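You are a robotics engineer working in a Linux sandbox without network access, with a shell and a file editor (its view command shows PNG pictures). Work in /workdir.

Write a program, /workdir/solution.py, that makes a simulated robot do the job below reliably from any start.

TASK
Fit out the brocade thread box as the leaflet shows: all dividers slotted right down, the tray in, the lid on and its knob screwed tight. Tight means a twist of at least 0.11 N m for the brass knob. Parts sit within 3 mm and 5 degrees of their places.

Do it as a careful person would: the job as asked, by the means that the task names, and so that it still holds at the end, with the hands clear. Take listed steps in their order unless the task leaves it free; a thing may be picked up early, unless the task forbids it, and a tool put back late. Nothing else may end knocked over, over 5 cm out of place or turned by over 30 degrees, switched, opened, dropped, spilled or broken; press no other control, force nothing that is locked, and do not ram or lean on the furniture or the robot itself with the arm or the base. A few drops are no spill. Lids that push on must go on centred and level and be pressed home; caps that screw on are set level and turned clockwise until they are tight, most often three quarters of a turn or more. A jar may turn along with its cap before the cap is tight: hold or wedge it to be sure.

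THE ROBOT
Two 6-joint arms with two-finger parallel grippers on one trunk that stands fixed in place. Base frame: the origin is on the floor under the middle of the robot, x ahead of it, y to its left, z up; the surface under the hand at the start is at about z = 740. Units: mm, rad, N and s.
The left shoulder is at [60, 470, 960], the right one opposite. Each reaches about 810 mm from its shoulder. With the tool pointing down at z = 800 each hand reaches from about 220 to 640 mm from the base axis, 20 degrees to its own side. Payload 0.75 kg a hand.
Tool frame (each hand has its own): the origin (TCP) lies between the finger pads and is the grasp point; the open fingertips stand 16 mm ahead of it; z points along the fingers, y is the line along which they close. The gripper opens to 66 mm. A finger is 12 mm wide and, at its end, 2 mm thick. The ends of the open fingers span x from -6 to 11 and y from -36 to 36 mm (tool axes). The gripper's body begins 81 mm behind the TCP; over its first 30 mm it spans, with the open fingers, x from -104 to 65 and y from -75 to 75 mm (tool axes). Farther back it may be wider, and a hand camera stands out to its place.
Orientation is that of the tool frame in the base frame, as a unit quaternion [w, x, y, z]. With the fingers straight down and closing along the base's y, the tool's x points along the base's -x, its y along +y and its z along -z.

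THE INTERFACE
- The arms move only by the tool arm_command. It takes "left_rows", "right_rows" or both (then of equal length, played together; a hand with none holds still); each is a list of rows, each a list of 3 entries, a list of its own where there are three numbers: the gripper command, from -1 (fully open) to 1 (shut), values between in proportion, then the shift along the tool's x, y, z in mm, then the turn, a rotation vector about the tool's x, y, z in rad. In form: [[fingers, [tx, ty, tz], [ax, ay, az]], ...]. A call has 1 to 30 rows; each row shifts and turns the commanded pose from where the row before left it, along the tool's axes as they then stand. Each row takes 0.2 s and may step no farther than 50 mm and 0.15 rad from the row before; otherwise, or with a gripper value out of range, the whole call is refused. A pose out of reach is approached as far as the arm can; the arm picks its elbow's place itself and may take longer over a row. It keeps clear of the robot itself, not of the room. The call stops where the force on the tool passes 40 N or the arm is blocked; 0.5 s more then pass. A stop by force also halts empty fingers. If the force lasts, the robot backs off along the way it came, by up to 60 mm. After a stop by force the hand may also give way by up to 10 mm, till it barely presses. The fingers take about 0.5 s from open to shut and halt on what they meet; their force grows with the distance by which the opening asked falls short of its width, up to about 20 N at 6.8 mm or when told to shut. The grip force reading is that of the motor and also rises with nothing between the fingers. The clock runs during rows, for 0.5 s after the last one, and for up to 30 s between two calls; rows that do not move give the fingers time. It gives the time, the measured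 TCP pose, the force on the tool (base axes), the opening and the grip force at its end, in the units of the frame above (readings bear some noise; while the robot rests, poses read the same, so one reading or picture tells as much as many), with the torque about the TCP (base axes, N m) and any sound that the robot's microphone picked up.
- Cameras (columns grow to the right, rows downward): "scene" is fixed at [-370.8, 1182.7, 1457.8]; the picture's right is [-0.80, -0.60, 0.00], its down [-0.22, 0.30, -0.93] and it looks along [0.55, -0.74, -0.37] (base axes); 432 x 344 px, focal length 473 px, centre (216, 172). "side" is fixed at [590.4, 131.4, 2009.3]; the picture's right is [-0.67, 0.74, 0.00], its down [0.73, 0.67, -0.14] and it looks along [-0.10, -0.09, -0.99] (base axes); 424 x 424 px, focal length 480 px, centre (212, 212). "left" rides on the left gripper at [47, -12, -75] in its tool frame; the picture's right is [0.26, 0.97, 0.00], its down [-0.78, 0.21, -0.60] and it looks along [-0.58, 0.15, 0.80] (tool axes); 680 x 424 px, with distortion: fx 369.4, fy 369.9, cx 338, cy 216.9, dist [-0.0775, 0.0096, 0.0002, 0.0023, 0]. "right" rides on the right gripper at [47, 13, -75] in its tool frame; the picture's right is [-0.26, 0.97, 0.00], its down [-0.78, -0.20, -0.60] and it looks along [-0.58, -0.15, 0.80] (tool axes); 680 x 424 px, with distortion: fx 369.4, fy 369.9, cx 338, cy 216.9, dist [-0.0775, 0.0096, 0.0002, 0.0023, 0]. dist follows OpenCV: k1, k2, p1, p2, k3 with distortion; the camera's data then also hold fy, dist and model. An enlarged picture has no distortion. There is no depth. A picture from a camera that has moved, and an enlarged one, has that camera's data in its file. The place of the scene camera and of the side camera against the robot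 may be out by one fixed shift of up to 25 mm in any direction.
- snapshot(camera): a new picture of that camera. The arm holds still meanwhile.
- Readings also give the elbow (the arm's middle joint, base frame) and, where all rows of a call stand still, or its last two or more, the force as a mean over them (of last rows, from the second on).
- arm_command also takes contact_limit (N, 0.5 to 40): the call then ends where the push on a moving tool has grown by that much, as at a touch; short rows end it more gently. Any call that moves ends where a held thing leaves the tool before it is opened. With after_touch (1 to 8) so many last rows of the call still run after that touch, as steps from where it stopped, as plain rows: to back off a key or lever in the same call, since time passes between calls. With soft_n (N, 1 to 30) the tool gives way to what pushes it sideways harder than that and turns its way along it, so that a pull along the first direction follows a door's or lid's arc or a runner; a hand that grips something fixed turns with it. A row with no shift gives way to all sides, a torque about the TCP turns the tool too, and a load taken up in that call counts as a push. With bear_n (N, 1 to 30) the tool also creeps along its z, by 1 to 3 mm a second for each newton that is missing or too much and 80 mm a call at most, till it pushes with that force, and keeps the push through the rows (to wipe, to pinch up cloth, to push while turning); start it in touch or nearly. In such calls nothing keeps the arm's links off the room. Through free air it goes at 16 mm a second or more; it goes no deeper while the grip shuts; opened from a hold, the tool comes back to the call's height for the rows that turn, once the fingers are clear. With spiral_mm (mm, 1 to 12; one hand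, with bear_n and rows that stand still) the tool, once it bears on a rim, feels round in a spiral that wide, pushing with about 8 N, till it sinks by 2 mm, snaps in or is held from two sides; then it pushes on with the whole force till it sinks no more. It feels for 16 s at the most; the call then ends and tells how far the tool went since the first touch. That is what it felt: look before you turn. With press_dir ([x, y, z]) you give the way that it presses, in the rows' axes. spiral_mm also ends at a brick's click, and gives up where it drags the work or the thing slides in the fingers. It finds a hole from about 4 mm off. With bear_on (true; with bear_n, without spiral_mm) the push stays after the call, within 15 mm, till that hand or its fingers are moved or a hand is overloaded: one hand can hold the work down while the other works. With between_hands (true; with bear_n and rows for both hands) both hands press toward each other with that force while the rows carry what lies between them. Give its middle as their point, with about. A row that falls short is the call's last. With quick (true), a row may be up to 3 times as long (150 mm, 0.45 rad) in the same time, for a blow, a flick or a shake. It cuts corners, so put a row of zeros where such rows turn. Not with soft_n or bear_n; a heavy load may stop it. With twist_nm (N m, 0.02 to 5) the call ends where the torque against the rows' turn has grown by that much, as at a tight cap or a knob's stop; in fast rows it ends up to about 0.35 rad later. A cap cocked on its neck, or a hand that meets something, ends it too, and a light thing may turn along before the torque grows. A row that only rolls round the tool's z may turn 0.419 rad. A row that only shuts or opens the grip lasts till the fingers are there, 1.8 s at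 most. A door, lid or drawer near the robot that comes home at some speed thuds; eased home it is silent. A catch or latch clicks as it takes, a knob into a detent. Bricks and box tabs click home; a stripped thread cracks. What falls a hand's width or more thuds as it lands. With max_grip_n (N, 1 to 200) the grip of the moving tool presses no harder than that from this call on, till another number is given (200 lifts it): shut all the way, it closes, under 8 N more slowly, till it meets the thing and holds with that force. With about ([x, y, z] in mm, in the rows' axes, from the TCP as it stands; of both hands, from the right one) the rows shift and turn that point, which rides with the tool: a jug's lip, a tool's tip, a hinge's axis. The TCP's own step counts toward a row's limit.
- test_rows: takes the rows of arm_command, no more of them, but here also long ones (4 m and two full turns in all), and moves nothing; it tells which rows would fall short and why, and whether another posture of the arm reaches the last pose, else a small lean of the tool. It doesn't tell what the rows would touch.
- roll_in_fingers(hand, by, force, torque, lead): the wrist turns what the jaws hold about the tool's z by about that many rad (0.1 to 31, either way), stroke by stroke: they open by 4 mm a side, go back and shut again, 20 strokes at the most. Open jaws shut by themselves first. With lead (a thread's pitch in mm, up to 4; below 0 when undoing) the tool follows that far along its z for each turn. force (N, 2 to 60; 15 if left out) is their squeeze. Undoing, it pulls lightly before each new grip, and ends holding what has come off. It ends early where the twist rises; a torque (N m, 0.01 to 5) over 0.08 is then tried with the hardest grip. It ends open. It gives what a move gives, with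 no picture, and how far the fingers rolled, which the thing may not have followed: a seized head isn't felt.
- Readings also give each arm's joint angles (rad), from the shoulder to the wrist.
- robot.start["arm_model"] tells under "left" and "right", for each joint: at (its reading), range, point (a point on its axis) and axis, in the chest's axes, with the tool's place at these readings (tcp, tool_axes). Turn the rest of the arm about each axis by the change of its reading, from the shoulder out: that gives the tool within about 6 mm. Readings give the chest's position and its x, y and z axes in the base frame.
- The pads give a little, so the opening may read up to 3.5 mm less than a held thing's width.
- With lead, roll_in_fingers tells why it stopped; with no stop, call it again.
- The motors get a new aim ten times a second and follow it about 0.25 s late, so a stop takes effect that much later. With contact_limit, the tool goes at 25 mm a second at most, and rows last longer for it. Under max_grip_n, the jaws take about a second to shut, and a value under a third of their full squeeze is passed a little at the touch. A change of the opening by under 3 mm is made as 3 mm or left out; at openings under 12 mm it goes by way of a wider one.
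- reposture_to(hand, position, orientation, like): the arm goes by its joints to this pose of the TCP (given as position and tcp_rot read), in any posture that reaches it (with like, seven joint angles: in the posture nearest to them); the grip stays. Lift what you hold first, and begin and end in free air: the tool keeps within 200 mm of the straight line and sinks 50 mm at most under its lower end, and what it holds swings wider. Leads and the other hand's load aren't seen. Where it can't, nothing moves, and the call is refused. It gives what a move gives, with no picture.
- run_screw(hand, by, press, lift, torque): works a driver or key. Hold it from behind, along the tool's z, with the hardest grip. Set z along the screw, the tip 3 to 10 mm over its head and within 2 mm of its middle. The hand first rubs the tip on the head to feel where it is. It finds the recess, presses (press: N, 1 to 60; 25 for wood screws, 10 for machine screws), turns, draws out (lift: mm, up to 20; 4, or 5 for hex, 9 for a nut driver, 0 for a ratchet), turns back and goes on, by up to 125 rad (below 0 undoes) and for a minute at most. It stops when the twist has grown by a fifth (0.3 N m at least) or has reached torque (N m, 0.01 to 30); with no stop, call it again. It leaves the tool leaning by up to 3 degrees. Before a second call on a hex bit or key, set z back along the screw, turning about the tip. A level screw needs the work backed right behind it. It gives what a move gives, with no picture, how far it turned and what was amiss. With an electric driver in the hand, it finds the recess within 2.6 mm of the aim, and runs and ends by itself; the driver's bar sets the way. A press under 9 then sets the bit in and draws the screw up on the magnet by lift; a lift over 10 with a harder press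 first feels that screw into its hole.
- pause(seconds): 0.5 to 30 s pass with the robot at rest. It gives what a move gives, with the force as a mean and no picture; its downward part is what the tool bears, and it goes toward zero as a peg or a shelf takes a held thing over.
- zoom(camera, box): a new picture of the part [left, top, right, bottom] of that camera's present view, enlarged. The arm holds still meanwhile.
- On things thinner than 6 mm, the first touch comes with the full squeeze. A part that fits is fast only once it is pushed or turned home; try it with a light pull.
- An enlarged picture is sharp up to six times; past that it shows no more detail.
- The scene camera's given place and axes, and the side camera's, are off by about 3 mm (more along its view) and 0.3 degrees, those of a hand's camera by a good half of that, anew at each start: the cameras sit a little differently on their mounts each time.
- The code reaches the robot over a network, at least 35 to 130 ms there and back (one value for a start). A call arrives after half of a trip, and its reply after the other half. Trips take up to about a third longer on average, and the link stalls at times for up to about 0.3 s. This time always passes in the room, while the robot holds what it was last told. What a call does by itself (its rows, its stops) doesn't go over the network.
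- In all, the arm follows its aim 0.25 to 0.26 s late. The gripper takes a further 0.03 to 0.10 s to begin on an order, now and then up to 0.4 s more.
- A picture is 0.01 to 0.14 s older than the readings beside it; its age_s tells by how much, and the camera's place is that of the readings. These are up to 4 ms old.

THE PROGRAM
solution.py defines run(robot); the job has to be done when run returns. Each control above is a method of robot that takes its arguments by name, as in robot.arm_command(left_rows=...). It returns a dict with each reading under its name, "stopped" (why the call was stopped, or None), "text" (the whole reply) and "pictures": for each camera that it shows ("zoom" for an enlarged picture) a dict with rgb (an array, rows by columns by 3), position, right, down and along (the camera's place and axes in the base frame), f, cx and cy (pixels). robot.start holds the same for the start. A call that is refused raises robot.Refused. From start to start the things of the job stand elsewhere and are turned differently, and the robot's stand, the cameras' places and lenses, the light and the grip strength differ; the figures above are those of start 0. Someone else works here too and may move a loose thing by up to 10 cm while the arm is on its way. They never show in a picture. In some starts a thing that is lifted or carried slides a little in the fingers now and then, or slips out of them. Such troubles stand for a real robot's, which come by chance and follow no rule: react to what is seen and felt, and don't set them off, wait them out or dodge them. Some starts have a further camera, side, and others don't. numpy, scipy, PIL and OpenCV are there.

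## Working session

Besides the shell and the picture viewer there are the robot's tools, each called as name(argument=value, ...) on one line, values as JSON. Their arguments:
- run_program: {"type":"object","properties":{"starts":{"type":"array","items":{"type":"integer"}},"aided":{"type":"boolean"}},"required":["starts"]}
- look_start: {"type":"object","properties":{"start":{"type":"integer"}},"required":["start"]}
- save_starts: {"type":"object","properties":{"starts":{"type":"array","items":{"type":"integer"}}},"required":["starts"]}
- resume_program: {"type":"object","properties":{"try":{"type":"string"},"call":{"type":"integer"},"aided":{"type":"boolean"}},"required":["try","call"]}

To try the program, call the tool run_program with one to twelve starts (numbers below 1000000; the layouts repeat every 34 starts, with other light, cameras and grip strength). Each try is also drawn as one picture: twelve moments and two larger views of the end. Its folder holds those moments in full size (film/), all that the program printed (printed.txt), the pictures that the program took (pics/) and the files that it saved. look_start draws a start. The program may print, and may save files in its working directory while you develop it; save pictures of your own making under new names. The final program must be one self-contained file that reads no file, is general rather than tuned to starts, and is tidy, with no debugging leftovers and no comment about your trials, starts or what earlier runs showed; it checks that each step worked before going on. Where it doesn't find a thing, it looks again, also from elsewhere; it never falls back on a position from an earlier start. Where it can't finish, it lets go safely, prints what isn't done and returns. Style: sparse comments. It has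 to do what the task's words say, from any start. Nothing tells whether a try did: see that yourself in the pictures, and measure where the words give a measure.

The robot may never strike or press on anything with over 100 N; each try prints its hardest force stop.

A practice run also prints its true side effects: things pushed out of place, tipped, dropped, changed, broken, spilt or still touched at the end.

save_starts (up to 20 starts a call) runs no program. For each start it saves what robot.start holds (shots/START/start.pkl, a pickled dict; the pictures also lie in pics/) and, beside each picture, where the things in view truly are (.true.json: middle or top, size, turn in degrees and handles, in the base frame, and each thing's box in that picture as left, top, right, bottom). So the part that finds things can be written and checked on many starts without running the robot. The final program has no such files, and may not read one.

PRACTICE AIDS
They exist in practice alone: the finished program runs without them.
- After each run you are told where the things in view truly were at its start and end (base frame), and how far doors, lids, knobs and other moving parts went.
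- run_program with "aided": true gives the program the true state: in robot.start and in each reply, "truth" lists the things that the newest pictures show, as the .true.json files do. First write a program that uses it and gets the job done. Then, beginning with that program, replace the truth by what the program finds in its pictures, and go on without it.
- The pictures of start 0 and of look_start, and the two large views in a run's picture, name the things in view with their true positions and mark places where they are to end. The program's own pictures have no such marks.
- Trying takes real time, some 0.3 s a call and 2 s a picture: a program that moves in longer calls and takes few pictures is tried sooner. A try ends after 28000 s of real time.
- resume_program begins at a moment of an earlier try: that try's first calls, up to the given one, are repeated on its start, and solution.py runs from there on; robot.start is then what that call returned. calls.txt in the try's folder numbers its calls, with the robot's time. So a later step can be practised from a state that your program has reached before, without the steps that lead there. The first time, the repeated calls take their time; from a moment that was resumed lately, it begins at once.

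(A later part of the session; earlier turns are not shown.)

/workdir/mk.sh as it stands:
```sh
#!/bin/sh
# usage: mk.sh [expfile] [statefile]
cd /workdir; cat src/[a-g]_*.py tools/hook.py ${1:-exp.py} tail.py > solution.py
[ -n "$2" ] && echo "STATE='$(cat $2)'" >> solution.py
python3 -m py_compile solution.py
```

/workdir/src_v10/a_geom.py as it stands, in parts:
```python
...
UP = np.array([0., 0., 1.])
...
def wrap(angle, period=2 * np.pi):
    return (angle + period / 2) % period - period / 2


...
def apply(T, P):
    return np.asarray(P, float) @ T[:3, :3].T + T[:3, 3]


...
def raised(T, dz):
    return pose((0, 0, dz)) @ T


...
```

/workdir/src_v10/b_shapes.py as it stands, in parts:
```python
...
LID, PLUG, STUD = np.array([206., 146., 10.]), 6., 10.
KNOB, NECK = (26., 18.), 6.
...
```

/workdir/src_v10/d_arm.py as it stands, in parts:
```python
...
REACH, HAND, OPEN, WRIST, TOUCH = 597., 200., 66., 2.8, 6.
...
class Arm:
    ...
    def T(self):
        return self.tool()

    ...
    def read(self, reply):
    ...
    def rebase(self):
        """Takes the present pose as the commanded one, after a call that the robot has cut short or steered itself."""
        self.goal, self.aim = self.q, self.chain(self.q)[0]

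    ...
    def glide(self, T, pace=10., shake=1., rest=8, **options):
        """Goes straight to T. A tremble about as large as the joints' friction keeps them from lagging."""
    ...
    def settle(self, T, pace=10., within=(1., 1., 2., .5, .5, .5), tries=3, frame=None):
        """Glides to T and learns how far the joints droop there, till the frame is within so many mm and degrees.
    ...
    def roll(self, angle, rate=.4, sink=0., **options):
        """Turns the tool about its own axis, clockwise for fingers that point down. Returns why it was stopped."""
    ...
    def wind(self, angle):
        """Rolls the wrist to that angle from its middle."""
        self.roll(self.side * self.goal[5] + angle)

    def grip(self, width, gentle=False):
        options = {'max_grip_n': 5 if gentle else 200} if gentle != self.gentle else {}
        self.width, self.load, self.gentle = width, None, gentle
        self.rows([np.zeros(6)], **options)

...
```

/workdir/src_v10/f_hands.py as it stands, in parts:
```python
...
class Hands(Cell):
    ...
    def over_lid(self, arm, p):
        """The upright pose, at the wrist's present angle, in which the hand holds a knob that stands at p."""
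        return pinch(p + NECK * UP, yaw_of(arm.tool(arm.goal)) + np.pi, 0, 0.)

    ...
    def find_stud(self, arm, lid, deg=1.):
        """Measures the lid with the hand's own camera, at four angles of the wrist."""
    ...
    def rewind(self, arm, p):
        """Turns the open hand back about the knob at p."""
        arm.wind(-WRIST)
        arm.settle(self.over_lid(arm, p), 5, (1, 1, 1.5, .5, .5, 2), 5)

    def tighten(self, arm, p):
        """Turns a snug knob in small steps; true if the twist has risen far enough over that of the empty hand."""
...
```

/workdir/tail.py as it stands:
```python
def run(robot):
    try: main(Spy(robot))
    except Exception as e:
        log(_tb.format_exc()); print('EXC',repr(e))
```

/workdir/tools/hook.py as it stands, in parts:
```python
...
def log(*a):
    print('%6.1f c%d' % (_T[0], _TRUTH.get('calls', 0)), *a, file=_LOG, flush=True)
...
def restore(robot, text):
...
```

View /tmp/m1.png

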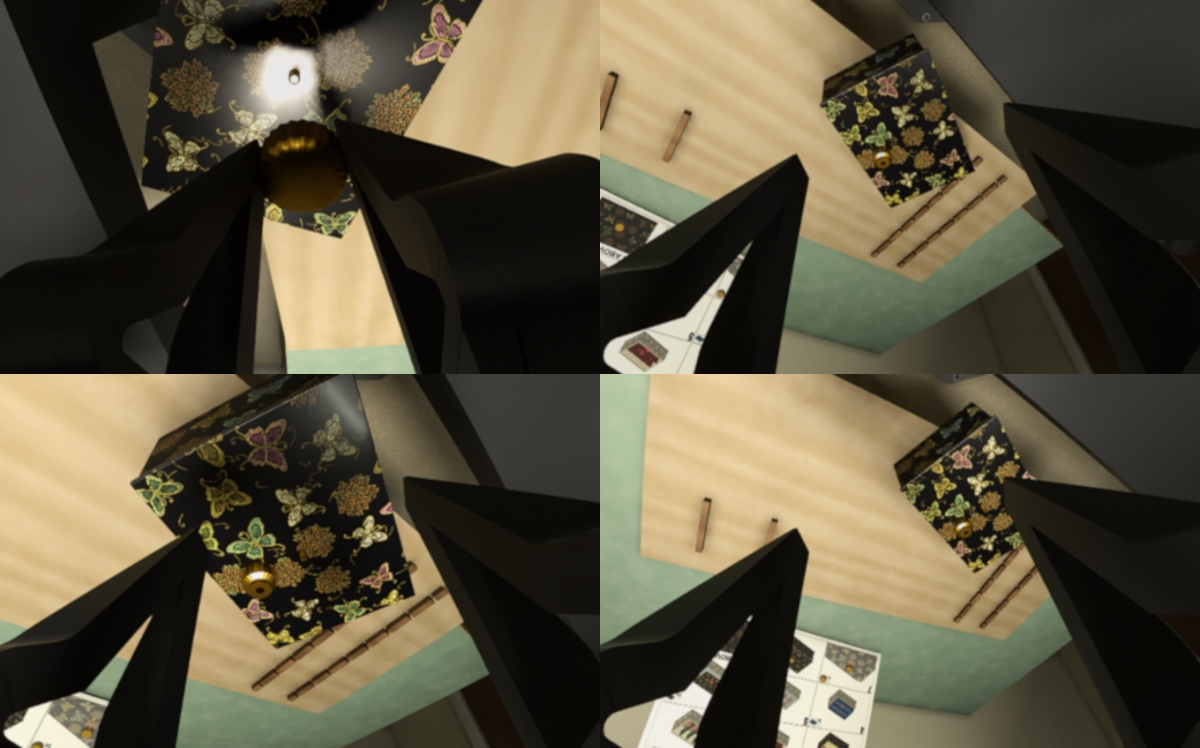

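View /tmp/m.png

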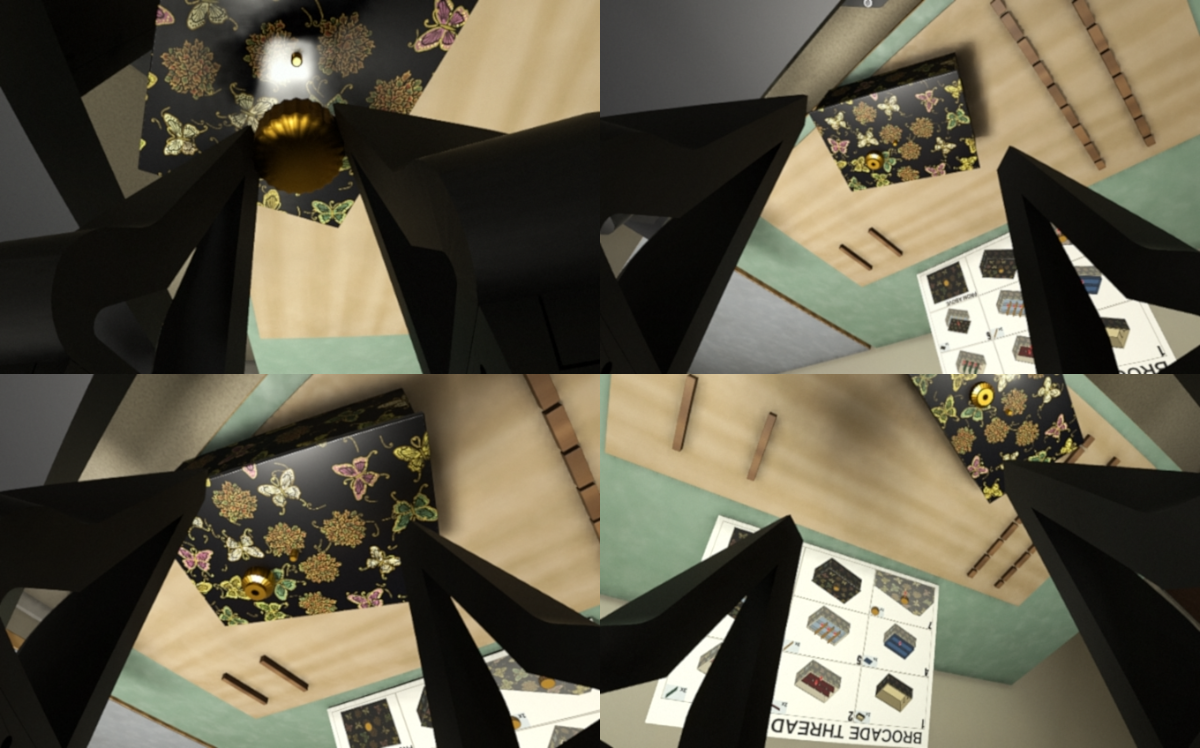

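```bash
cd /workdir && for r in 174 164; do grep -v "settle" runs/065_start$r/log.txt | sed -n '/LEANS caught/,/LEANS end/p' | cut -c1-230; done; cat exp_jerk.py | head -50; sed -n '608,680p' runs/065_start174/calls.txt | cut -c1-150
```

```text
1220.0 c608 LEANS caught [0, 0, 0] [0, 0, 0] [0, 0] [0] [0]
1232.9 c613 stroke False 24.2 0.06 [1.4 0.8 3.4] [ 0.2  1.  22. ]
1256.8 c621 stroke False 25.0 0.05 [-1.4  0.2  2.1] [-0.1  0.1 19.8]
1276.7 c628 stroke False 24.8 0.06 [-3.7 -3.8  2.3] [ 0.3  0.1 21.1]
1292.0 c633 stroke False 24.2 0.0 [0.3 0.9 0.1] [ 0.2  0.7 20.1]
1310.0 c640 stroke False 24.8 0.03 [-2.2 -1.9  0. ] [ 0.5 -0.2 21.3]
1328.8 c647 stroke False 25.0 0.07 [1.1 0.7 1.6] [ 0.4 -0.  20.5]
1345.0 c654 STOPPED arm_command stopped in row 10 (right hand): the torque grew by the amount asked; the commanded pose is now the measured one
1345.0 c654 stroke True 24.5 -0.18 [-4.5 -5.4 -0.9] [ 0.6  0.1 22.8]
1367.5 c670 tighten [0.02, 0.0, 0.0] [0.17 0.2  0.19 0.2  0.32 0.24]
1385.6 c684   fit v106 lid 0.44/52/100 [377.5  20.5 816.1] yaw 92.6 tilt 0.1 step [ 0.3 -1.3 -0.4] [-0.1 -0.   3.8] true [376.0, 20.0] 818.0 -88.0 0
1397.9 c689   fit v110 box 0.93/61/61 [377.7  22.  744.8] yaw 93.2 tilt 0.1 step [ 1.5 -0.3  0.3] [ 0.1 -0.1  0.6] true [377.0, 21.0] 746.0 -87.0 0
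1397.9 c689   fit v110 lid 0.48/52/129 [378.2  21.8 817.1] yaw 93.0 tilt 0.4 step [-0.2 -0.4  0.3] [ 0.2 -0.1 -0.2] true [376.0, 20.0] 818.0 -88.0 0
1411.9 c694   fit v111 box 0.96/62/62 [377.2  21.7 744.8] yaw 92.8 tilt 0.2 step [-0.3  0.5  0. ] [ 0.   0.  -0.4] true [377.0, 21.0] 746.0 -87.0 0
1411.9 c694   fit v111 lid 0.56/56/135 [376.9  21.3 817.7] yaw 92.6 tilt 0.3 step [-0.3  0.5  0.9] [-0.  -0.1 -0.2] true [376.0, 20.0] 818.0 -88.0 0
1411.9 c694 LID? [0.8 1.2] [377.9  22.  744.8] yaw 93.2 tilt 0.0 [377.5  21.6 744.8] yaw 92.8 tilt 0.0
1411.9 c694 CHECKPOINT 694 end
1411.9 c695 LEANS end [0, 0, 6] [0, 1, 2] [0, 0] [0] [0]
1197.5 c599 LEANS caught [0, 0, 0] [0, 0, 0] [0, 0] [0] [0]
1213.2 c605 stroke False 24.9 -0.02 [-0.4  2.5  2.3] [ 1.  -0.  21.3]
1234.3 c612 stroke False 24.2 0.05 [-1.4  1.7  1.6] [ 0.1 -0.5 22.3]
1250.4 c617 stroke False 24.6 0.05 [-0.4  1.3  0.1] [ 0.8 -0.4 21.4]
1266.5 c622 stroke False 24.9 0.02 [ 0.1 -0.2  4.8] [ 0.6 -0.6 20.4]
1285.5 c628 stroke False 24.4 0.03 [-0.8  1.6  0.6] [ 0.5 -1.3 21. ]
1301.7 c633 stroke False 24.5 0.03 [-2.6  4.4 -0.4] [ 0.3 -0.8 21.7]
1318.9 c640 STOPPED arm_command stopped in row 10 (left hand): the torque grew by the amount asked; the commanded pose is now the measured one
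1318.9 c640 stroke True 24.9 -0.08 [-0.1 -1.6  3.2] [ 0.8 -0.8 21.9]
1341.3 c658 tighten [0.0, 0.03, 0.03] [0.11 0.15 0.06 0.04 0.12 0.18 0.21 0.18 0.21]
1359.5 c672   fit v106 lid 0.71/81/100 [334.7  31.6 817.8] yaw 88.3 tilt 0.1 step [-1.4  0.8  1.1] [-0.   0.1 -1. ] true [336.0, 34.0] 818.0 -91.0 0
1374.6 c678   fit v110 box 0.87/64/65 [333.1  32.8 745.3] yaw 89.4 tilt 0.1 step [1.2 1.6 0.7] [-0.1 -0.   1.1] true [336.0, 34.0] 746.0 -90.0 0
1374.6 c678   fit v110 lid 0.61/55/117 [333.5  32.3 817.7] yaw 89.2 tilt 0.2 step [-0.5 -0.5  0.4] [ 0.3 -0.1 -0.2] true [336.0, 34.0] 818.0 -91.0 0
1387.4 c683   fit v111 box 0.76/76/82 [335.6  33.1 743.5] yaw 88.8 tilt 0.2 step [ 0.3 -2.4 -1.9] [-0.   0.2 -0.6] true [336.0, 34.0] 746.0 -90.0 0
1387.4 c683   fit v111 lid 0.61/57/124 [335.   32.9 816.2] yaw 88.5 tilt 0.5 step [-0.4  0.5  0.7] [-0.  -0.6 -0.2] true [336.0, 34.0] 818.0 -91.0 0
1387.4 c683 LID? [1.  1.9] [333.   32.8 745.3] yaw 89.4 tilt 0.0 [335.4  33.3 743.5] yaw 88.8 tilt 0.0
1387.4 c683 CHECKPOINT 683 end
1387.4 c684 LEANS end [3, 0, 0] [0, 0, 0] [0, 0] [0] [0]
def lows(c, s):
    t = c.robot.snapshot(camera='scene').get('truth') or []
    x = sorted([(a['centre'][1], a['tilt'], a['yaw']) for a in t if a['name'].startswith('low')])
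    b = [(a['centre'][:2], a['yaw']) for a in t if a['name'].startswith('brocade thread')]
    log('EV', s, [a[1] for a in x], [int(round(wrap(a[2] - b[0][1] - 90, 180))) for a in x], b)
def main(robot):
    c = restore(robot, STATE)
    rng = np.random.default_rng(1)
    lid = c.lid
    arm = min(c.arms, key=lambda a: a.strain(np.array([pinch(lid.p + 16 * UP, a.bearing(lid.p), 0, 0.)]), 30)[0])
    c.park(arm.mate)
    p = apply(lid.T, (0, 0, LID[2] + 1))
    c.approach(arm, pinch(p + 60 * UP, arm.bearing(lid.p), 0, 0.))
    c.find_stud(arm, lid)
    p = apply(lid.T, (0, 0, LID[2] + 1))
    lows(c, 'start')
    arm.wind(0.)
    arm.grip(0)
    spot = p + 50 * unit((arm.shoulder - lid.p) * [1, 1, 0])
    T = pinch(spot, yaw_of(arm.tool(arm.goal)) + np.pi, 0, 0.)
    arm.settle(raised(T, 40), 10); arm.settle(raised(T, 7), 6)
    for i in range(20):
        arm.glide(raised(T, -5), 1.5); f = arm.force[2]
        arm.glide(raised(T, 6), 3, rest=0)
        lows(c, 'press %.1f' % f)
    arm.glide(raised(T, 40), 10)
    arm.grip(KNOB[0] + 11)
    arm.settle(c.over_lid(arm, p + 30 * UP), 10)
    for i in range(20):
        arm.wind(rng.uniform(-2, 2))
        arm.settle(c.over_lid(arm, p + np.r_[rng.normal(size=2) * .7, 0]), 5, (1, 1, 1.5, .5, .5, 2), 2)
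        arm.grip(0); o = arm.opening
        arm.grip(KNOB[0] + 11)
        lows(c, 'grip %.1f' % o)
    for i in range(12):
        arm.wind(0.)
        arm.settle(c.over_lid(arm, p), 5, (1, 1, 1.5, .5, .5, 2), 2)
        arm.grip(0)
        arm.roll(-2.5, .12)
        lows(c, 'undo')
        s = arm.roll(5., .3, 3., twist_nm=.06)
        arm.grip(KNOB[0] + 11)
        lows(c, 'snug %s' % bool(s))
608 1220.2 s snapshot
609 1221.5 s arm_command
610 1223.1 s arm_command
611 1225.8 s arm_command
612 1226.8 s arm_command
613 1232.9 s arm_command
614 1233.9 s arm_command
615 1237.5 s arm_command
616 1240.2 s arm_command
617 1242.8 s arm_command
618 1245.5 s arm_command
619 1248.1 s arm_command
620 1249.2 s arm_command
621 1256.8 s arm_command
622 1257.8 s arm_command
623 1261.3 s arm_command
624 1263.9 s arm_command
625 1266.6 s arm_command
626 1269.2 s arm_command
627 1270.2 s arm_command
628 1276.7 s arm_command
629 1278.2 s arm_command
630 1281.6 s arm_command
631 1284.4 s arm_command
632 1285.5 s arm_command
633 1292.0 s arm_command
634 1293.1 s arm_command
635 1296.6 s arm_command
636 1299.2 s arm_command
637 1301.9 s arm_command
638 1304.5 s arm_command
639 1305.6 s arm_command
640 1310.0 s arm_command
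641 1311.5 s arm_command
642 1314.9 s arm_command
643 1317.7 s arm_command
644 1320.3 s arm_command
645 1323.0 s arm_command
646 1324.0 s arm_command
647 1328.8 s arm_command
648 1329.9 s arm_command
649 1333.4 s arm_command
650 1336.1 s arm_command
651 1338.7 s arm_command
652 1341.4 s arm_command
653 1342.4 s arm_command
654 1345.0 s arm_command
655 1346.4 s arm_command
656 1348.3 s arm_command
657 1350.9 s arm_command
658 1353.6 s arm_command
659 1356.2 s arm_command
660 1358.9 s arm_command
661 1359.7 s arm_command
662 1360.5 s arm_command
663 1361.4 s arm_command
664 1362.4 s arm_command
665 1363.3 s arm_command
666 1364.1 s arm_command
667 1365.0 s arm_command
668 1365.8 s arm_command
669 1366.7 s arm_command
670 1367.5 s arm_command
671 1368.5 s arm_command
672 1372.6 s arm_command
673 1375.6 s arm_command
674 1376.9 s pause
675 1377.0 s snapshot
676 1378.5 s arm_command
677 1379.7 s pause
678 1379.8 s snapshot
679 1381.5 s arm_command
680 1382.7 s pause
```

```bash
cd /workdir && cat > exp_peek.py <<'EOF'
def main(robot):
    t = robot.snapshot(camera='scene')['truth']
    for a in sorted(t, key=lambda a: (a['name'], a['centre'][1])): print(a['name'], a['centre'], a['yaw'], a['tilt'], a['foot_top_z'])
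EOF
./mk.sh exp_peek.py; ls runs/065_start174/*.b64 | tail -3
```

```text
runs/065_start174/state0495.b64
runs/065_start174/state0536.b64
runs/065_start174/state0694.b64
```

resume_program(try="065_start174", call=655, aided=true)

```text
start 174: the program ran to its end; ended at 1347 s after 1 calls; force stops 0; side effects: none; picture: runs/066_start174/film.png
truly, at the start (base frame, mm): low divider middle [365.0, 250.0, 757.0], turned -90.0 degrees; cross divider middle [405.0, 250.0, 766.0], turned -90.0 degrees; low divider middle [445.0, 250.0, 757.0], turned -90.0 degrees; cross divider middle [485.0, 250.0, 766.0], turned -90.0 degrees; long divider middle [525.0, 250.0, 766.0], turned -90.0 degrees; low divider middle [565.0, 250.0, 757.0], turned -90.0 degrees; cross divider middle [605.0, 250.0, 766.0], turned -90.0 degrees; long divider middle [645.0, 250.0, 766.0], turned -90.0 degrees; lift-out tray middle [415.0, -270.0, 759.0], turned -87.0 degrees; brocade lid middle [595.0, -270.0, 768.0], turned -92.0 degrees; brass knob middle [335.0, -95.0, 755.0], turned -24.0 degrees; brocade thread box middle [525.0, -10.0, 785.0], turned -90.0 degrees; cartonnage board middle [505.0, -10.0, 749.0], turned -90.0 degrees
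truly, at the end (base frame, mm): low divider middle [380.0, -27.0, 804.0], turned 1.0 degrees; cross divider middle [379.0, -27.0, 770.0], turned 3.0 degrees; low divider middle [378.0, 20.0, 804.0], turned 1.0 degrees; cross divider middle [377.0, 20.0, 770.0], turned 3.0 degrees; long divider middle [355.0, 19.0, 770.0], turned -87.0 degrees; low divider middle [375.0, 66.0, 805.0], turned 1.0 degrees; cross divider middle [374.0, 67.0, 770.0], turned 3.0 degrees; long divider middle [398.0, 21.0, 770.0], turned -87.0 degrees; lift-out tray middle [377.0, 20.0, 803.0], turned -87.0 degrees; brocade lid middle [376.0, 20.0, 828.0], turned -86.0 degrees; brass knob middle [376.0, 20.0, 838.0], turned -143.0 degrees; brocade thread box middle [376.0, 21.0, 785.0], turned -87.0 degrees; cartonnage board middle [495.0, -35.0, 749.0], turned -87.0 degrees
brass knob [376.0, 20.0, 838.0] -143.0 0 [829.0, 847.0]
brocade lid [376.0, 20.0, 828.0] -86.0 0 [818.0, 838.0]
brocade thread box [376.0, 21.0, 785.0] -87.0 0 [746.0, 824.0]
cartonnage board [495.0, -35.0, 749.0] -87.0 0 [740.0, 758.0]
cross divider [379.0, -27.0, 770.0] 3.0 0 [750.0, 790.0]
cross divider [377.0, 20.0, 770.0] 3.0 1 [750.0, 790.0]
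cross divider [374.0, 67.0, 770.0] 3.0 2 [750.0, 790.0]
lift-out tray [377.0, 20.0, 803.0] -87.0 0 [790.0, 816.0]
long divider [355.0, 19.0, 770.0] -87.0 0 [750.0, 790.0]
long divider [398.0, 21.0, 770.0] -87.0 0 [750.0, 790.0]
low divider [380.0, -27.0, 804.0] 1.0 0 [793.0, 815.0]
low divider [378.0, 20.0, 804.0] 1.0 0 [793.0, 815.0]
low divider [375.0, 66.0, 805.0] 1.0 6 [793.0, 816.0]
```

```bash
cd /workdir && for f in $(grep -l " EV " runs/*/log.txt); do echo $f; grep " EV " $f | cut -c8-110; done | head -150; sed -n 50,80p exp_jerk.py
```

```text
runs/046_start151/log.txt
c814 EV start [0, 0, 0] [1, 0, 0] [([403.0, 56.0], -93.0)]
c824 EV press 3.7 [0, 0, 0] [1, 0, 0] [([403.0, 56.0], -93.0)]
c827 EV press 2.4 [0, 0, 0] [1, 0, 0] [([403.0, 56.0], -93.0)]
c830 EV press 0.9 [0, 0, 0] [1, 0, 0] [([403.0, 56.0], -93.0)]
c833 EV press 2.5 [0, 0, 0] [1, 0, 0] [([403.0, 56.0], -93.0)]
c836 EV press 1.8 [0, 0, 0] [1, 0, 0] [([403.0, 56.0], -93.0)]
c839 EV press 2.5 [0, 0, 0] [1, 0, 0] [([403.0, 56.0], -93.0)]
c842 EV press 1.5 [0, 0, 0] [1, 0, 0] [([403.0, 56.0], -93.0)]
c845 EV press 1.9 [0, 0, 0] [1, 0, 0] [([403.0, 56.0], -93.0)]
c848 EV press 0.9 [0, 0, 0] [1, 0, 0] [([403.0, 56.0], -93.0)]
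c851 EV press 2.6 [0, 0, 0] [1, 0, 0] [([403.0, 56.0], -93.0)]
c854 EV press 7.5 [0, 0, 0] [1, 0, 0] [([403.0, 56.0], -93.0)]
c857 EV press 6.0 [0, 0, 0] [1, 0, 0] [([403.0, 56.0], -93.0)]
c860 EV press 4.8 [0, 0, 0] [1, 0, 0] [([403.0, 56.0], -93.0)]
c863 EV press 2.4 [0, 0, 0] [1, 0, 0] [([403.0, 56.0], -93.0)]
c866 EV press 0.3 [0, 0, 0] [1, 0, 0] [([403.0, 56.0], -93.0)]
c869 EV press 2.5 [0, 0, 0] [1, 0, 0] [([403.0, 56.0], -93.0)]
c872 EV press 3.7 [0, 0, 0] [1, 0, 0] [([403.0, 56.0], -93.0)]
c875 EV press 3.2 [0, 0, 0] [1, 0, 0] [([403.0, 56.0], -93.0)]
c878 EV press 1.2 [0, 0, 0] [1, 0, 0] [([403.0, 56.0], -93.0)]
c881 EV press 5.4 [0, 0, 0] [1, 0, 0] [([403.0, 55.0], -93.0)]
c892 EV grip 25.1 [0, 0, 0] [1, 0, 0] [([403.0, 55.0], -93.0)]
c898 EV grip 24.2 [0, 0, 0] [1, 0, 0] [([403.0, 55.0], -93.0)]
c903 EV grip 24.4 [0, 0, 0] [1, 0, 0] [([403.0, 55.0], -93.0)]
c908 EV grip 24.4 [0, 0, 0] [1, 0, 0] [([403.0, 55.0], -93.0)]
c913 EV grip 24.6 [0, 0, 0] [1, 0, 0] [([403.0, 55.0], -93.0)]
c919 EV grip 24.4 [0, 0, 0] [1, 0, 0] [([403.0, 55.0], -93.0)]
c924 EV grip 24.9 [0, 0, 0] [1, 0, 0] [([403.0, 56.0], -93.0)]
c930 EV grip 24.6 [0, 0, 0] [0, 0, 0] [([403.0, 57.0], -93.0)]
c935 EV grip 24.4 [0, 0, 0] [0, 0, 0] [([403.0, 57.0], -93.0)]
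c940 EV grip 24.6 [0, 0, 0] [0, 0, 0] [([403.0, 57.0], -93.0)]
c945 EV grip 25.1 [0, 0, 0] [0, 0, 0] [([403.0, 57.0], -93.0)]
c950 EV grip 25.1 [0, 0, 0] [0, 0, 0] [([403.0, 57.0], -93.0)]
c955 EV grip 24.9 [0, 0, 0] [0, 0, 0] [([403.0, 57.0], -93.0)]
c960 EV grip 25.1 [0, 0, 0] [0, 0, 0] [([403.0, 57.0], -93.0)]
c965 EV grip 24.9 [0, 0, 0] [0, 0, 0] [([403.0, 57.0], -93.0)]
c970 EV grip 25.1 [0, 0, 0] [0, 0, 0] [([403.0, 57.0], -93.0)]
c975 EV grip 24.4 [0, 0, 0] [0, 0, 0] [([403.0, 57.0], -93.0)]
c980 EV grip 24.6 [0, 0, 0] [0, 0, 0] [([403.0, 57.0], -93.0)]
c986 EV grip 25.1 [0, 0, 0] [0, 0, 0] [([403.0, 57.0], -93.0)]
c991 EV grip 25.1 [0, 0, 0] [0, 0, 0] [([403.0, 57.0], -93.0)]
c996 EV undo [0, 0, 0] [0, 0, 0] [([403.0, 56.0], -93.0)]
c999 EV snug True [0, 0, 0] [0, 0, 0] [([403.0, 57.0], -93.0)]
c1005 EV undo [0, 0, 0] [0, 0, 0] [([403.0, 57.0], -93.0)]
c1008 EV snug True [0, 0, 0] [0, 0, 0] [([402.0, 57.0], -92.0)]
c1013 EV undo [0, 0, 0] [0, 0, 0] [([404.0, 56.0], -92.0)]
c1016 EV snug True [0, 0, 0] [0, 0, 0] [([402.0, 56.0], -86.0)]
c1022 EV undo [0, 0, 0] [0, 0, 0] [([404.0, 54.0], -86.0)]
c1025 EV snug True [0, 0, 0] [0, 0, 0] [([402.0, 56.0], -86.0)]
c1031 EV undo [0, 0, 0] [0, 0, 0] [([403.0, 57.0], -86.0)]
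c1034 EV snug True [0, 0, 0] [0, 0, 0] [([403.0, 57.0], -86.0)]
c1040 EV undo [0, 0, 0] [0, 0, 0] [([403.0, 57.0], -86.0)]
c1043 EV snug True [0, 0, 0] [0, 0, 0] [([403.0, 57.0], -86.0)]
c1049 EV undo [0, 0, 0] [0, 0, 0] [([403.0, 57.0], -86.0)]
c1052 EV snug True [0, 0, 0] [0, 0, 0] [([404.0, 56.0], -86.0)]
c1058 EV undo [0, 0, 0] [0, 0, 0] [([404.0, 56.0], -86.0)]
c1061 EV snug True [0, 0, 0] [0, 0, 0] [([404.0, 56.0], -86.0)]
c1067 EV undo [0, 0, 0] [0, 0, 0] [([404.0, 56.0], -86.0)]
c1070 EV snug True [0, 0, 0] [0, 0, 0] [([404.0, 56.0], -86.0)]
c1075 EV undo [0, 0, 0] [0, 0, 0] [([404.0, 56.0], -86.0)]
c1078 EV snug True [0, 0, 0] [0, 0, 0] [([404.0, 56.0], -86.0)]
c1083 EV undo [0, 0, 0] [0, 0, 0] [([403.0, 57.0], -86.0)]
c1086 EV snug True [0, 0, 0] [1, 0, 0] [([404.0, 56.0], -87.0)]
c1092 EV undo [0, 0, 0] [1, 0, 0] [([404.0, 56.0], -87.0)]
c1095 EV snug True [0, 0, 0] [1, 0, 0] [([404.0, 56.0], -87.0)]
```

```bash
cd /workdir && cat > tools/leanstat.py <<'EOF'
import glob, re, sys
for f in sorted(glob.glob('runs/*/log.txt')):
    if f[5:8] < sys.argv[1]: continue
    L = open(f).read().split('\n')
    ls = {m.group(1): m.group(2) for l in L for m in [re.search(r'LEANS (\w+) (\[.*?\] \[.*?\])', l)] if m}
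    if 'caught' not in ls or 'end' not in ls: continue
    i = max(i for i, l in enumerate(L) if 'LEANS caught' in l)
    def lid(l):
        m = re.search(r'fit v\d+ lid .*true \[(.*?)\] \S+ (\S+)', l); return m and (m.group(1), m.group(2))
    before = [lid(l) for l in L[:i] if lid(l)][-1]; after = [lid(l) for l in L[i:] if lid(l)][0]
    snug = [' '.join(l.split()[5:]) for l in L[i:] if 'stroke True' in l]
    print(f[5:-8], ls['caught'], '->', ls['end'], before, after, [s[:30] for s in snug])
EOF
python3 tools/leanstat.py 040
```

```text
049_start156 [0, 0, 1] [0, 0, 0] -> [0, 0, 1] [0, 0, 0] ('393.0, 55.0', '-111.0') ('394.0, 55.0', '-112.0') ['-0.09 [ 1.8 -0.3 0.2] [ 0.6 -0']
049_start157 [0, 2, 0] [0, 0, 0] -> [0, 2, 4] [0, 0, 0] ('344.0, 3.0', '-106.0') ('345.0, 2.0', '-110.0') ['-0.18 [-0.3 1.4 -0.6] [-0.1 0.']
049_start158 [0, 0, 0] [0, 0, 0] -> [0, 0, 0] [0, 0, 0] ('369.0, 12.0', '-106.0') ('371.0, 12.0', '-109.0') ['-0.1 [-1.7 -2.3 -0.8] [ 0.2 0.']
049_start159 [0, 3, 0] [0, 0, 0] -> [0, 3, 0] [0, 0, 0] ('334.0, -6.0', '-115.0') ('334.0, -6.0', '-115.0') ['-0.1 [1.7 2.8 0.2] [ 0.5 0.9 2']
049_start160 [0, 0, 0] [1, 0, 0] -> [0, 0, 0] [0, 0, 0] ('348.0, 35.0', '-98.0') ('349.0, 35.0', '-103.0') ['-0.17 [-1.7 -3.6 -0.5] [-0. 0.']
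049_start161 [0, 0, 0] [0, 0, 0] -> [0, 3, 0] [0, 0, 0] ('389.0, 44.0', '-106.0') ('390.0, 43.0', '-111.0') ['-0.17 [ 2. -1.6 -0.4] [ 1. -1.']
049_start163 [0, 0, 0] [0, 0, 0] -> [0, 0, 0] [0, 0, 0] ('337.0, 18.0', '-101.0') ('339.0, 19.0', '-106.0') ['-0.08 [ 0.2 1. -0.2] [ 0.1 0.6']
050_start162 [0, 0, 0] [0, 0, 0] -> [0, 0, 0] [0, 0, 0] ('388.0, 36.0', '-107.0') ('388.0, 35.0', '-108.0') ['-0.15 [-0.6 0.4 0. ] [-0.1 -0.']
065_start164 [0, 0, 0] [0, 0, 0] -> [3, 0, 0] [0, 0, 0] ('336.0, 35.0', '-90.0') ('336.0, 34.0', '-91.0') ['-0.08 [-0.1 -1.6 3.2] [ 0.8 -0']
065_start166 [0, 1, 0] [0, 0, 0] -> [0, 1, 0] [0, 0, 0] ('353.0, 13.0', '-109.0') ('353.0, 14.0', '-110.0') ['-0.15 [-0.2 0.5 0.2] [ 0.8 0.6']
065_start167 [0, 0, 0] [0, 0, 0] -> [0, 0, 0] [0, 0, 0] ('342.0, 23.0', '-98.0') ('343.0, 23.0', '-103.0') ['-0.13 [ 0.3 0.7 -1. ] [ 0.5 -0']
065_start168 [0, 0, 0] [0, 0, 0] -> [0, 0, 0] [0, 0, 0] ('406.0, 37.0', '-106.0') ('406.0, 37.0', '-107.0') ['-0.18 [-2.9 3.9 -0.1] [-0.2 -0']
065_start170 [0, 0, 1] [0, 0, 0] -> [0, 0, 1] [0, 0, 0] ('348.0, -13.0', '-110.0') ('348.0, -14.0', '-112.0') ['-0.11 [ 2. 3.6 -0.2] [-0.4 1. ']
065_start171 [0, 1, 0] [0, 0, 0] -> [0, 1, 0] [0, 0, 0] ('392.0, 48.0', '-106.0') ('392.0, 46.0', '-106.0') ['-0.2 [-1.7 1.8 -2.3] [ 0.6 -0.']
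065_start172 [1, 0, 0] [0, 0, 0] -> [0, 0, 0] [0, 0, 0] ('419.0, 46.0', '-104.0') ('419.0, 45.0', '-108.0') ['-0.19 [ 3.2 -2.7 3.6] [ 1.2 -1']
065_start173 [0, 0, 1] [0, 0, 0] -> [0, 0, 1] [0, 0, 0] ('346.0, -10.0', '-110.0') ('346.0, -12.0', '-112.0') ['-0.08 [-1.6 -2. -0.6] [-0. -0.']
065_start174 [0, 0, 0] [0, 0, 0] -> [0, 0, 6] [0, 1, 2] ('375.0, 20.0', '-91.0') ('376.0, 20.0', '-88.0') ['-0.18 [-4.5 -5.4 -0.9] [ 0.6 0']
065_start175 [0, 0, 0] [0, 0, 0] -> [2, 0, 0] [1, 1, 1] ('387.0, 74.0', '-95.0') ('387.0, 73.0', '-102.0') ['-0.12 [-1. 1.9 0. ] [-0.2 0.6 ']
```

```bash
cd /workdir && cat > exp_cycle.py <<'EOF'
_LAST = [None]
def ev(t):
    if not t: return None
    g = lambda k: sorted([a for a in t if a['name'].startswith(k)], key=lambda a: a['centre'][1])
    b, l, k = g('brocade thread'), g('brocade lid'), g('brass')
    if not (b and l and k): return None
    return ([a['tilt'] for a in g('low')], [int(round(wrap(a['yaw'] - b[0]['yaw'] - 90, 180))) for a in g('low')], [a['tilt'] for a in g('cross')],
            b[0]['centre'], b[0]['yaw'], b[0]['tilt'], l[0]['centre'][2], l[0]['tilt'], k[0]['centre'][2], k[0]['yaw'])
def spy_rows(c, arm):
    real = arm.rows
    def rows(r, **o):
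        reply = real(r, **o)
        who = [f.name for f in _tb.extract_stack()[:-1] if f.name not in ('rows', 'follow', 'main', 'run', '<module>')][-3:]
        e = ev(reply.get('truth'))
        if LIVE is False: e = ev(c.robot.snapshot(camera='scene').get('truth'))
        log('EV', '/'.join(who), len(r), 'w%.0f' % arm.width, e, np.round(arm.T[:3, 3] - c.lid.p, 1), arm.force, arm.twist)
        return reply
    arm.rows = rows
LIVE = True
def main(robot):
    global LIVE
    c = restore(robot, STATE)
    for a in c.arms: a.__dict__.setdefault('gentle', False); a.read(robot.start); a.rebase()
    lid = c.lid
    arm = min(c.arms, key=lambda a: np.linalg.norm(a.T[:3, 3] - lid.p))
    arm.width = KNOB[0] + 11
    arm.glide(raised(arm.T, 30), 5)
    c.find_stud(arm, lid, 5.); c.find_stud(arm, lid)
    p = apply(lid.T, (0, 0, LID[2] + 1))
    arm.settle(c.over_lid(arm, p + 30 * UP), 10)
    arm.settle(c.over_lid(arm, p), 5, (1, 1, 1.5, .5, .5, 2), 3)
    a = ev(robot.snapshot(camera='scene')['truth'])
    arm.grip(0); arm.roll(-1., .1)
    b = ev(_TRUTH['reply'].get('truth'))
    log('LIVE?', a, b); LIVE = b is not None and a[-1] != b[-1]
    arm.grip(KNOB[0] + 11)
    spy_rows(c, arm)
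    for cycle in range(CYCLES):
        for _ in range(3):
            arm.wind(WRIST); arm.settle(c.over_lid(arm, p), 5, (1, 1, 1.5, .5, .5, 2), 5)
            arm.grip(0); arm.roll(-2 * WRIST + .5, .3, 3.); arm.grip(KNOB[0] + 11)
        for _ in range(6):
            c.rewind(arm, p)
            arm.grip(0)
            snug = arm.roll(2 * WRIST, .3, 3., twist_nm=.06)
            arm.grip(KNOB[0] + 11)
            if snug and c.tighten(arm, p): break
        p[:2] = arm.T[:2, 3]
CYCLES = 8
EOF
./mk.sh exp_cycle.py runs/065_start174/state0536.b64
```

```text
(no output)
```

resume_program(try="065_start174", call=655, aided=true)

```text
start 174: the program ran to its end; ended at 2468 s after 507 calls; force stops 0; side effects: none; picture: runs/067_start174/film.png
truly, at the start (base frame, mm): low divider middle [365.0, 250.0, 757.0], turned -90.0 degrees; cross divider middle [405.0, 250.0, 766.0], turned -90.0 degrees; low divider middle [445.0, 250.0, 757.0], turned -90.0 degrees; cross divider middle [485.0, 250.0, 766.0], turned -90.0 degrees; long divider middle [525.0, 250.0, 766.0], turned -90.0 degrees; low divider middle [565.0, 250.0, 757.0], turned -90.0 degrees; cross divider middle [605.0, 250.0, 766.0], turned -90.0 degrees; long divider middle [645.0, 250.0, 766.0], turned -90.0 degrees; lift-out tray middle [415.0, -270.0, 759.0], turned -87.0 degrees; brocade lid middle [595.0, -270.0, 768.0], turned -92.0 degrees; brass knob middle [335.0, -95.0, 755.0], turned -24.0 degrees; brocade thread box middle [525.0, -10.0, 785.0], turned -90.0 degrees; cartonnage board middle [505.0, -10.0, 749.0], turned -90.0 degrees
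truly, at the end (base frame, mm): brocade lid middle [380.0, 24.0, 828.0], turned 40.0 degrees; brass knob middle [380.0, 24.0, 838.0], turned -24.0 degrees; brocade thread box middle [380.0, 24.0, 785.0], turned 41.0 degrees; cartonnage board middle [496.0, -36.0, 749.0], turned -87.0 degrees
```

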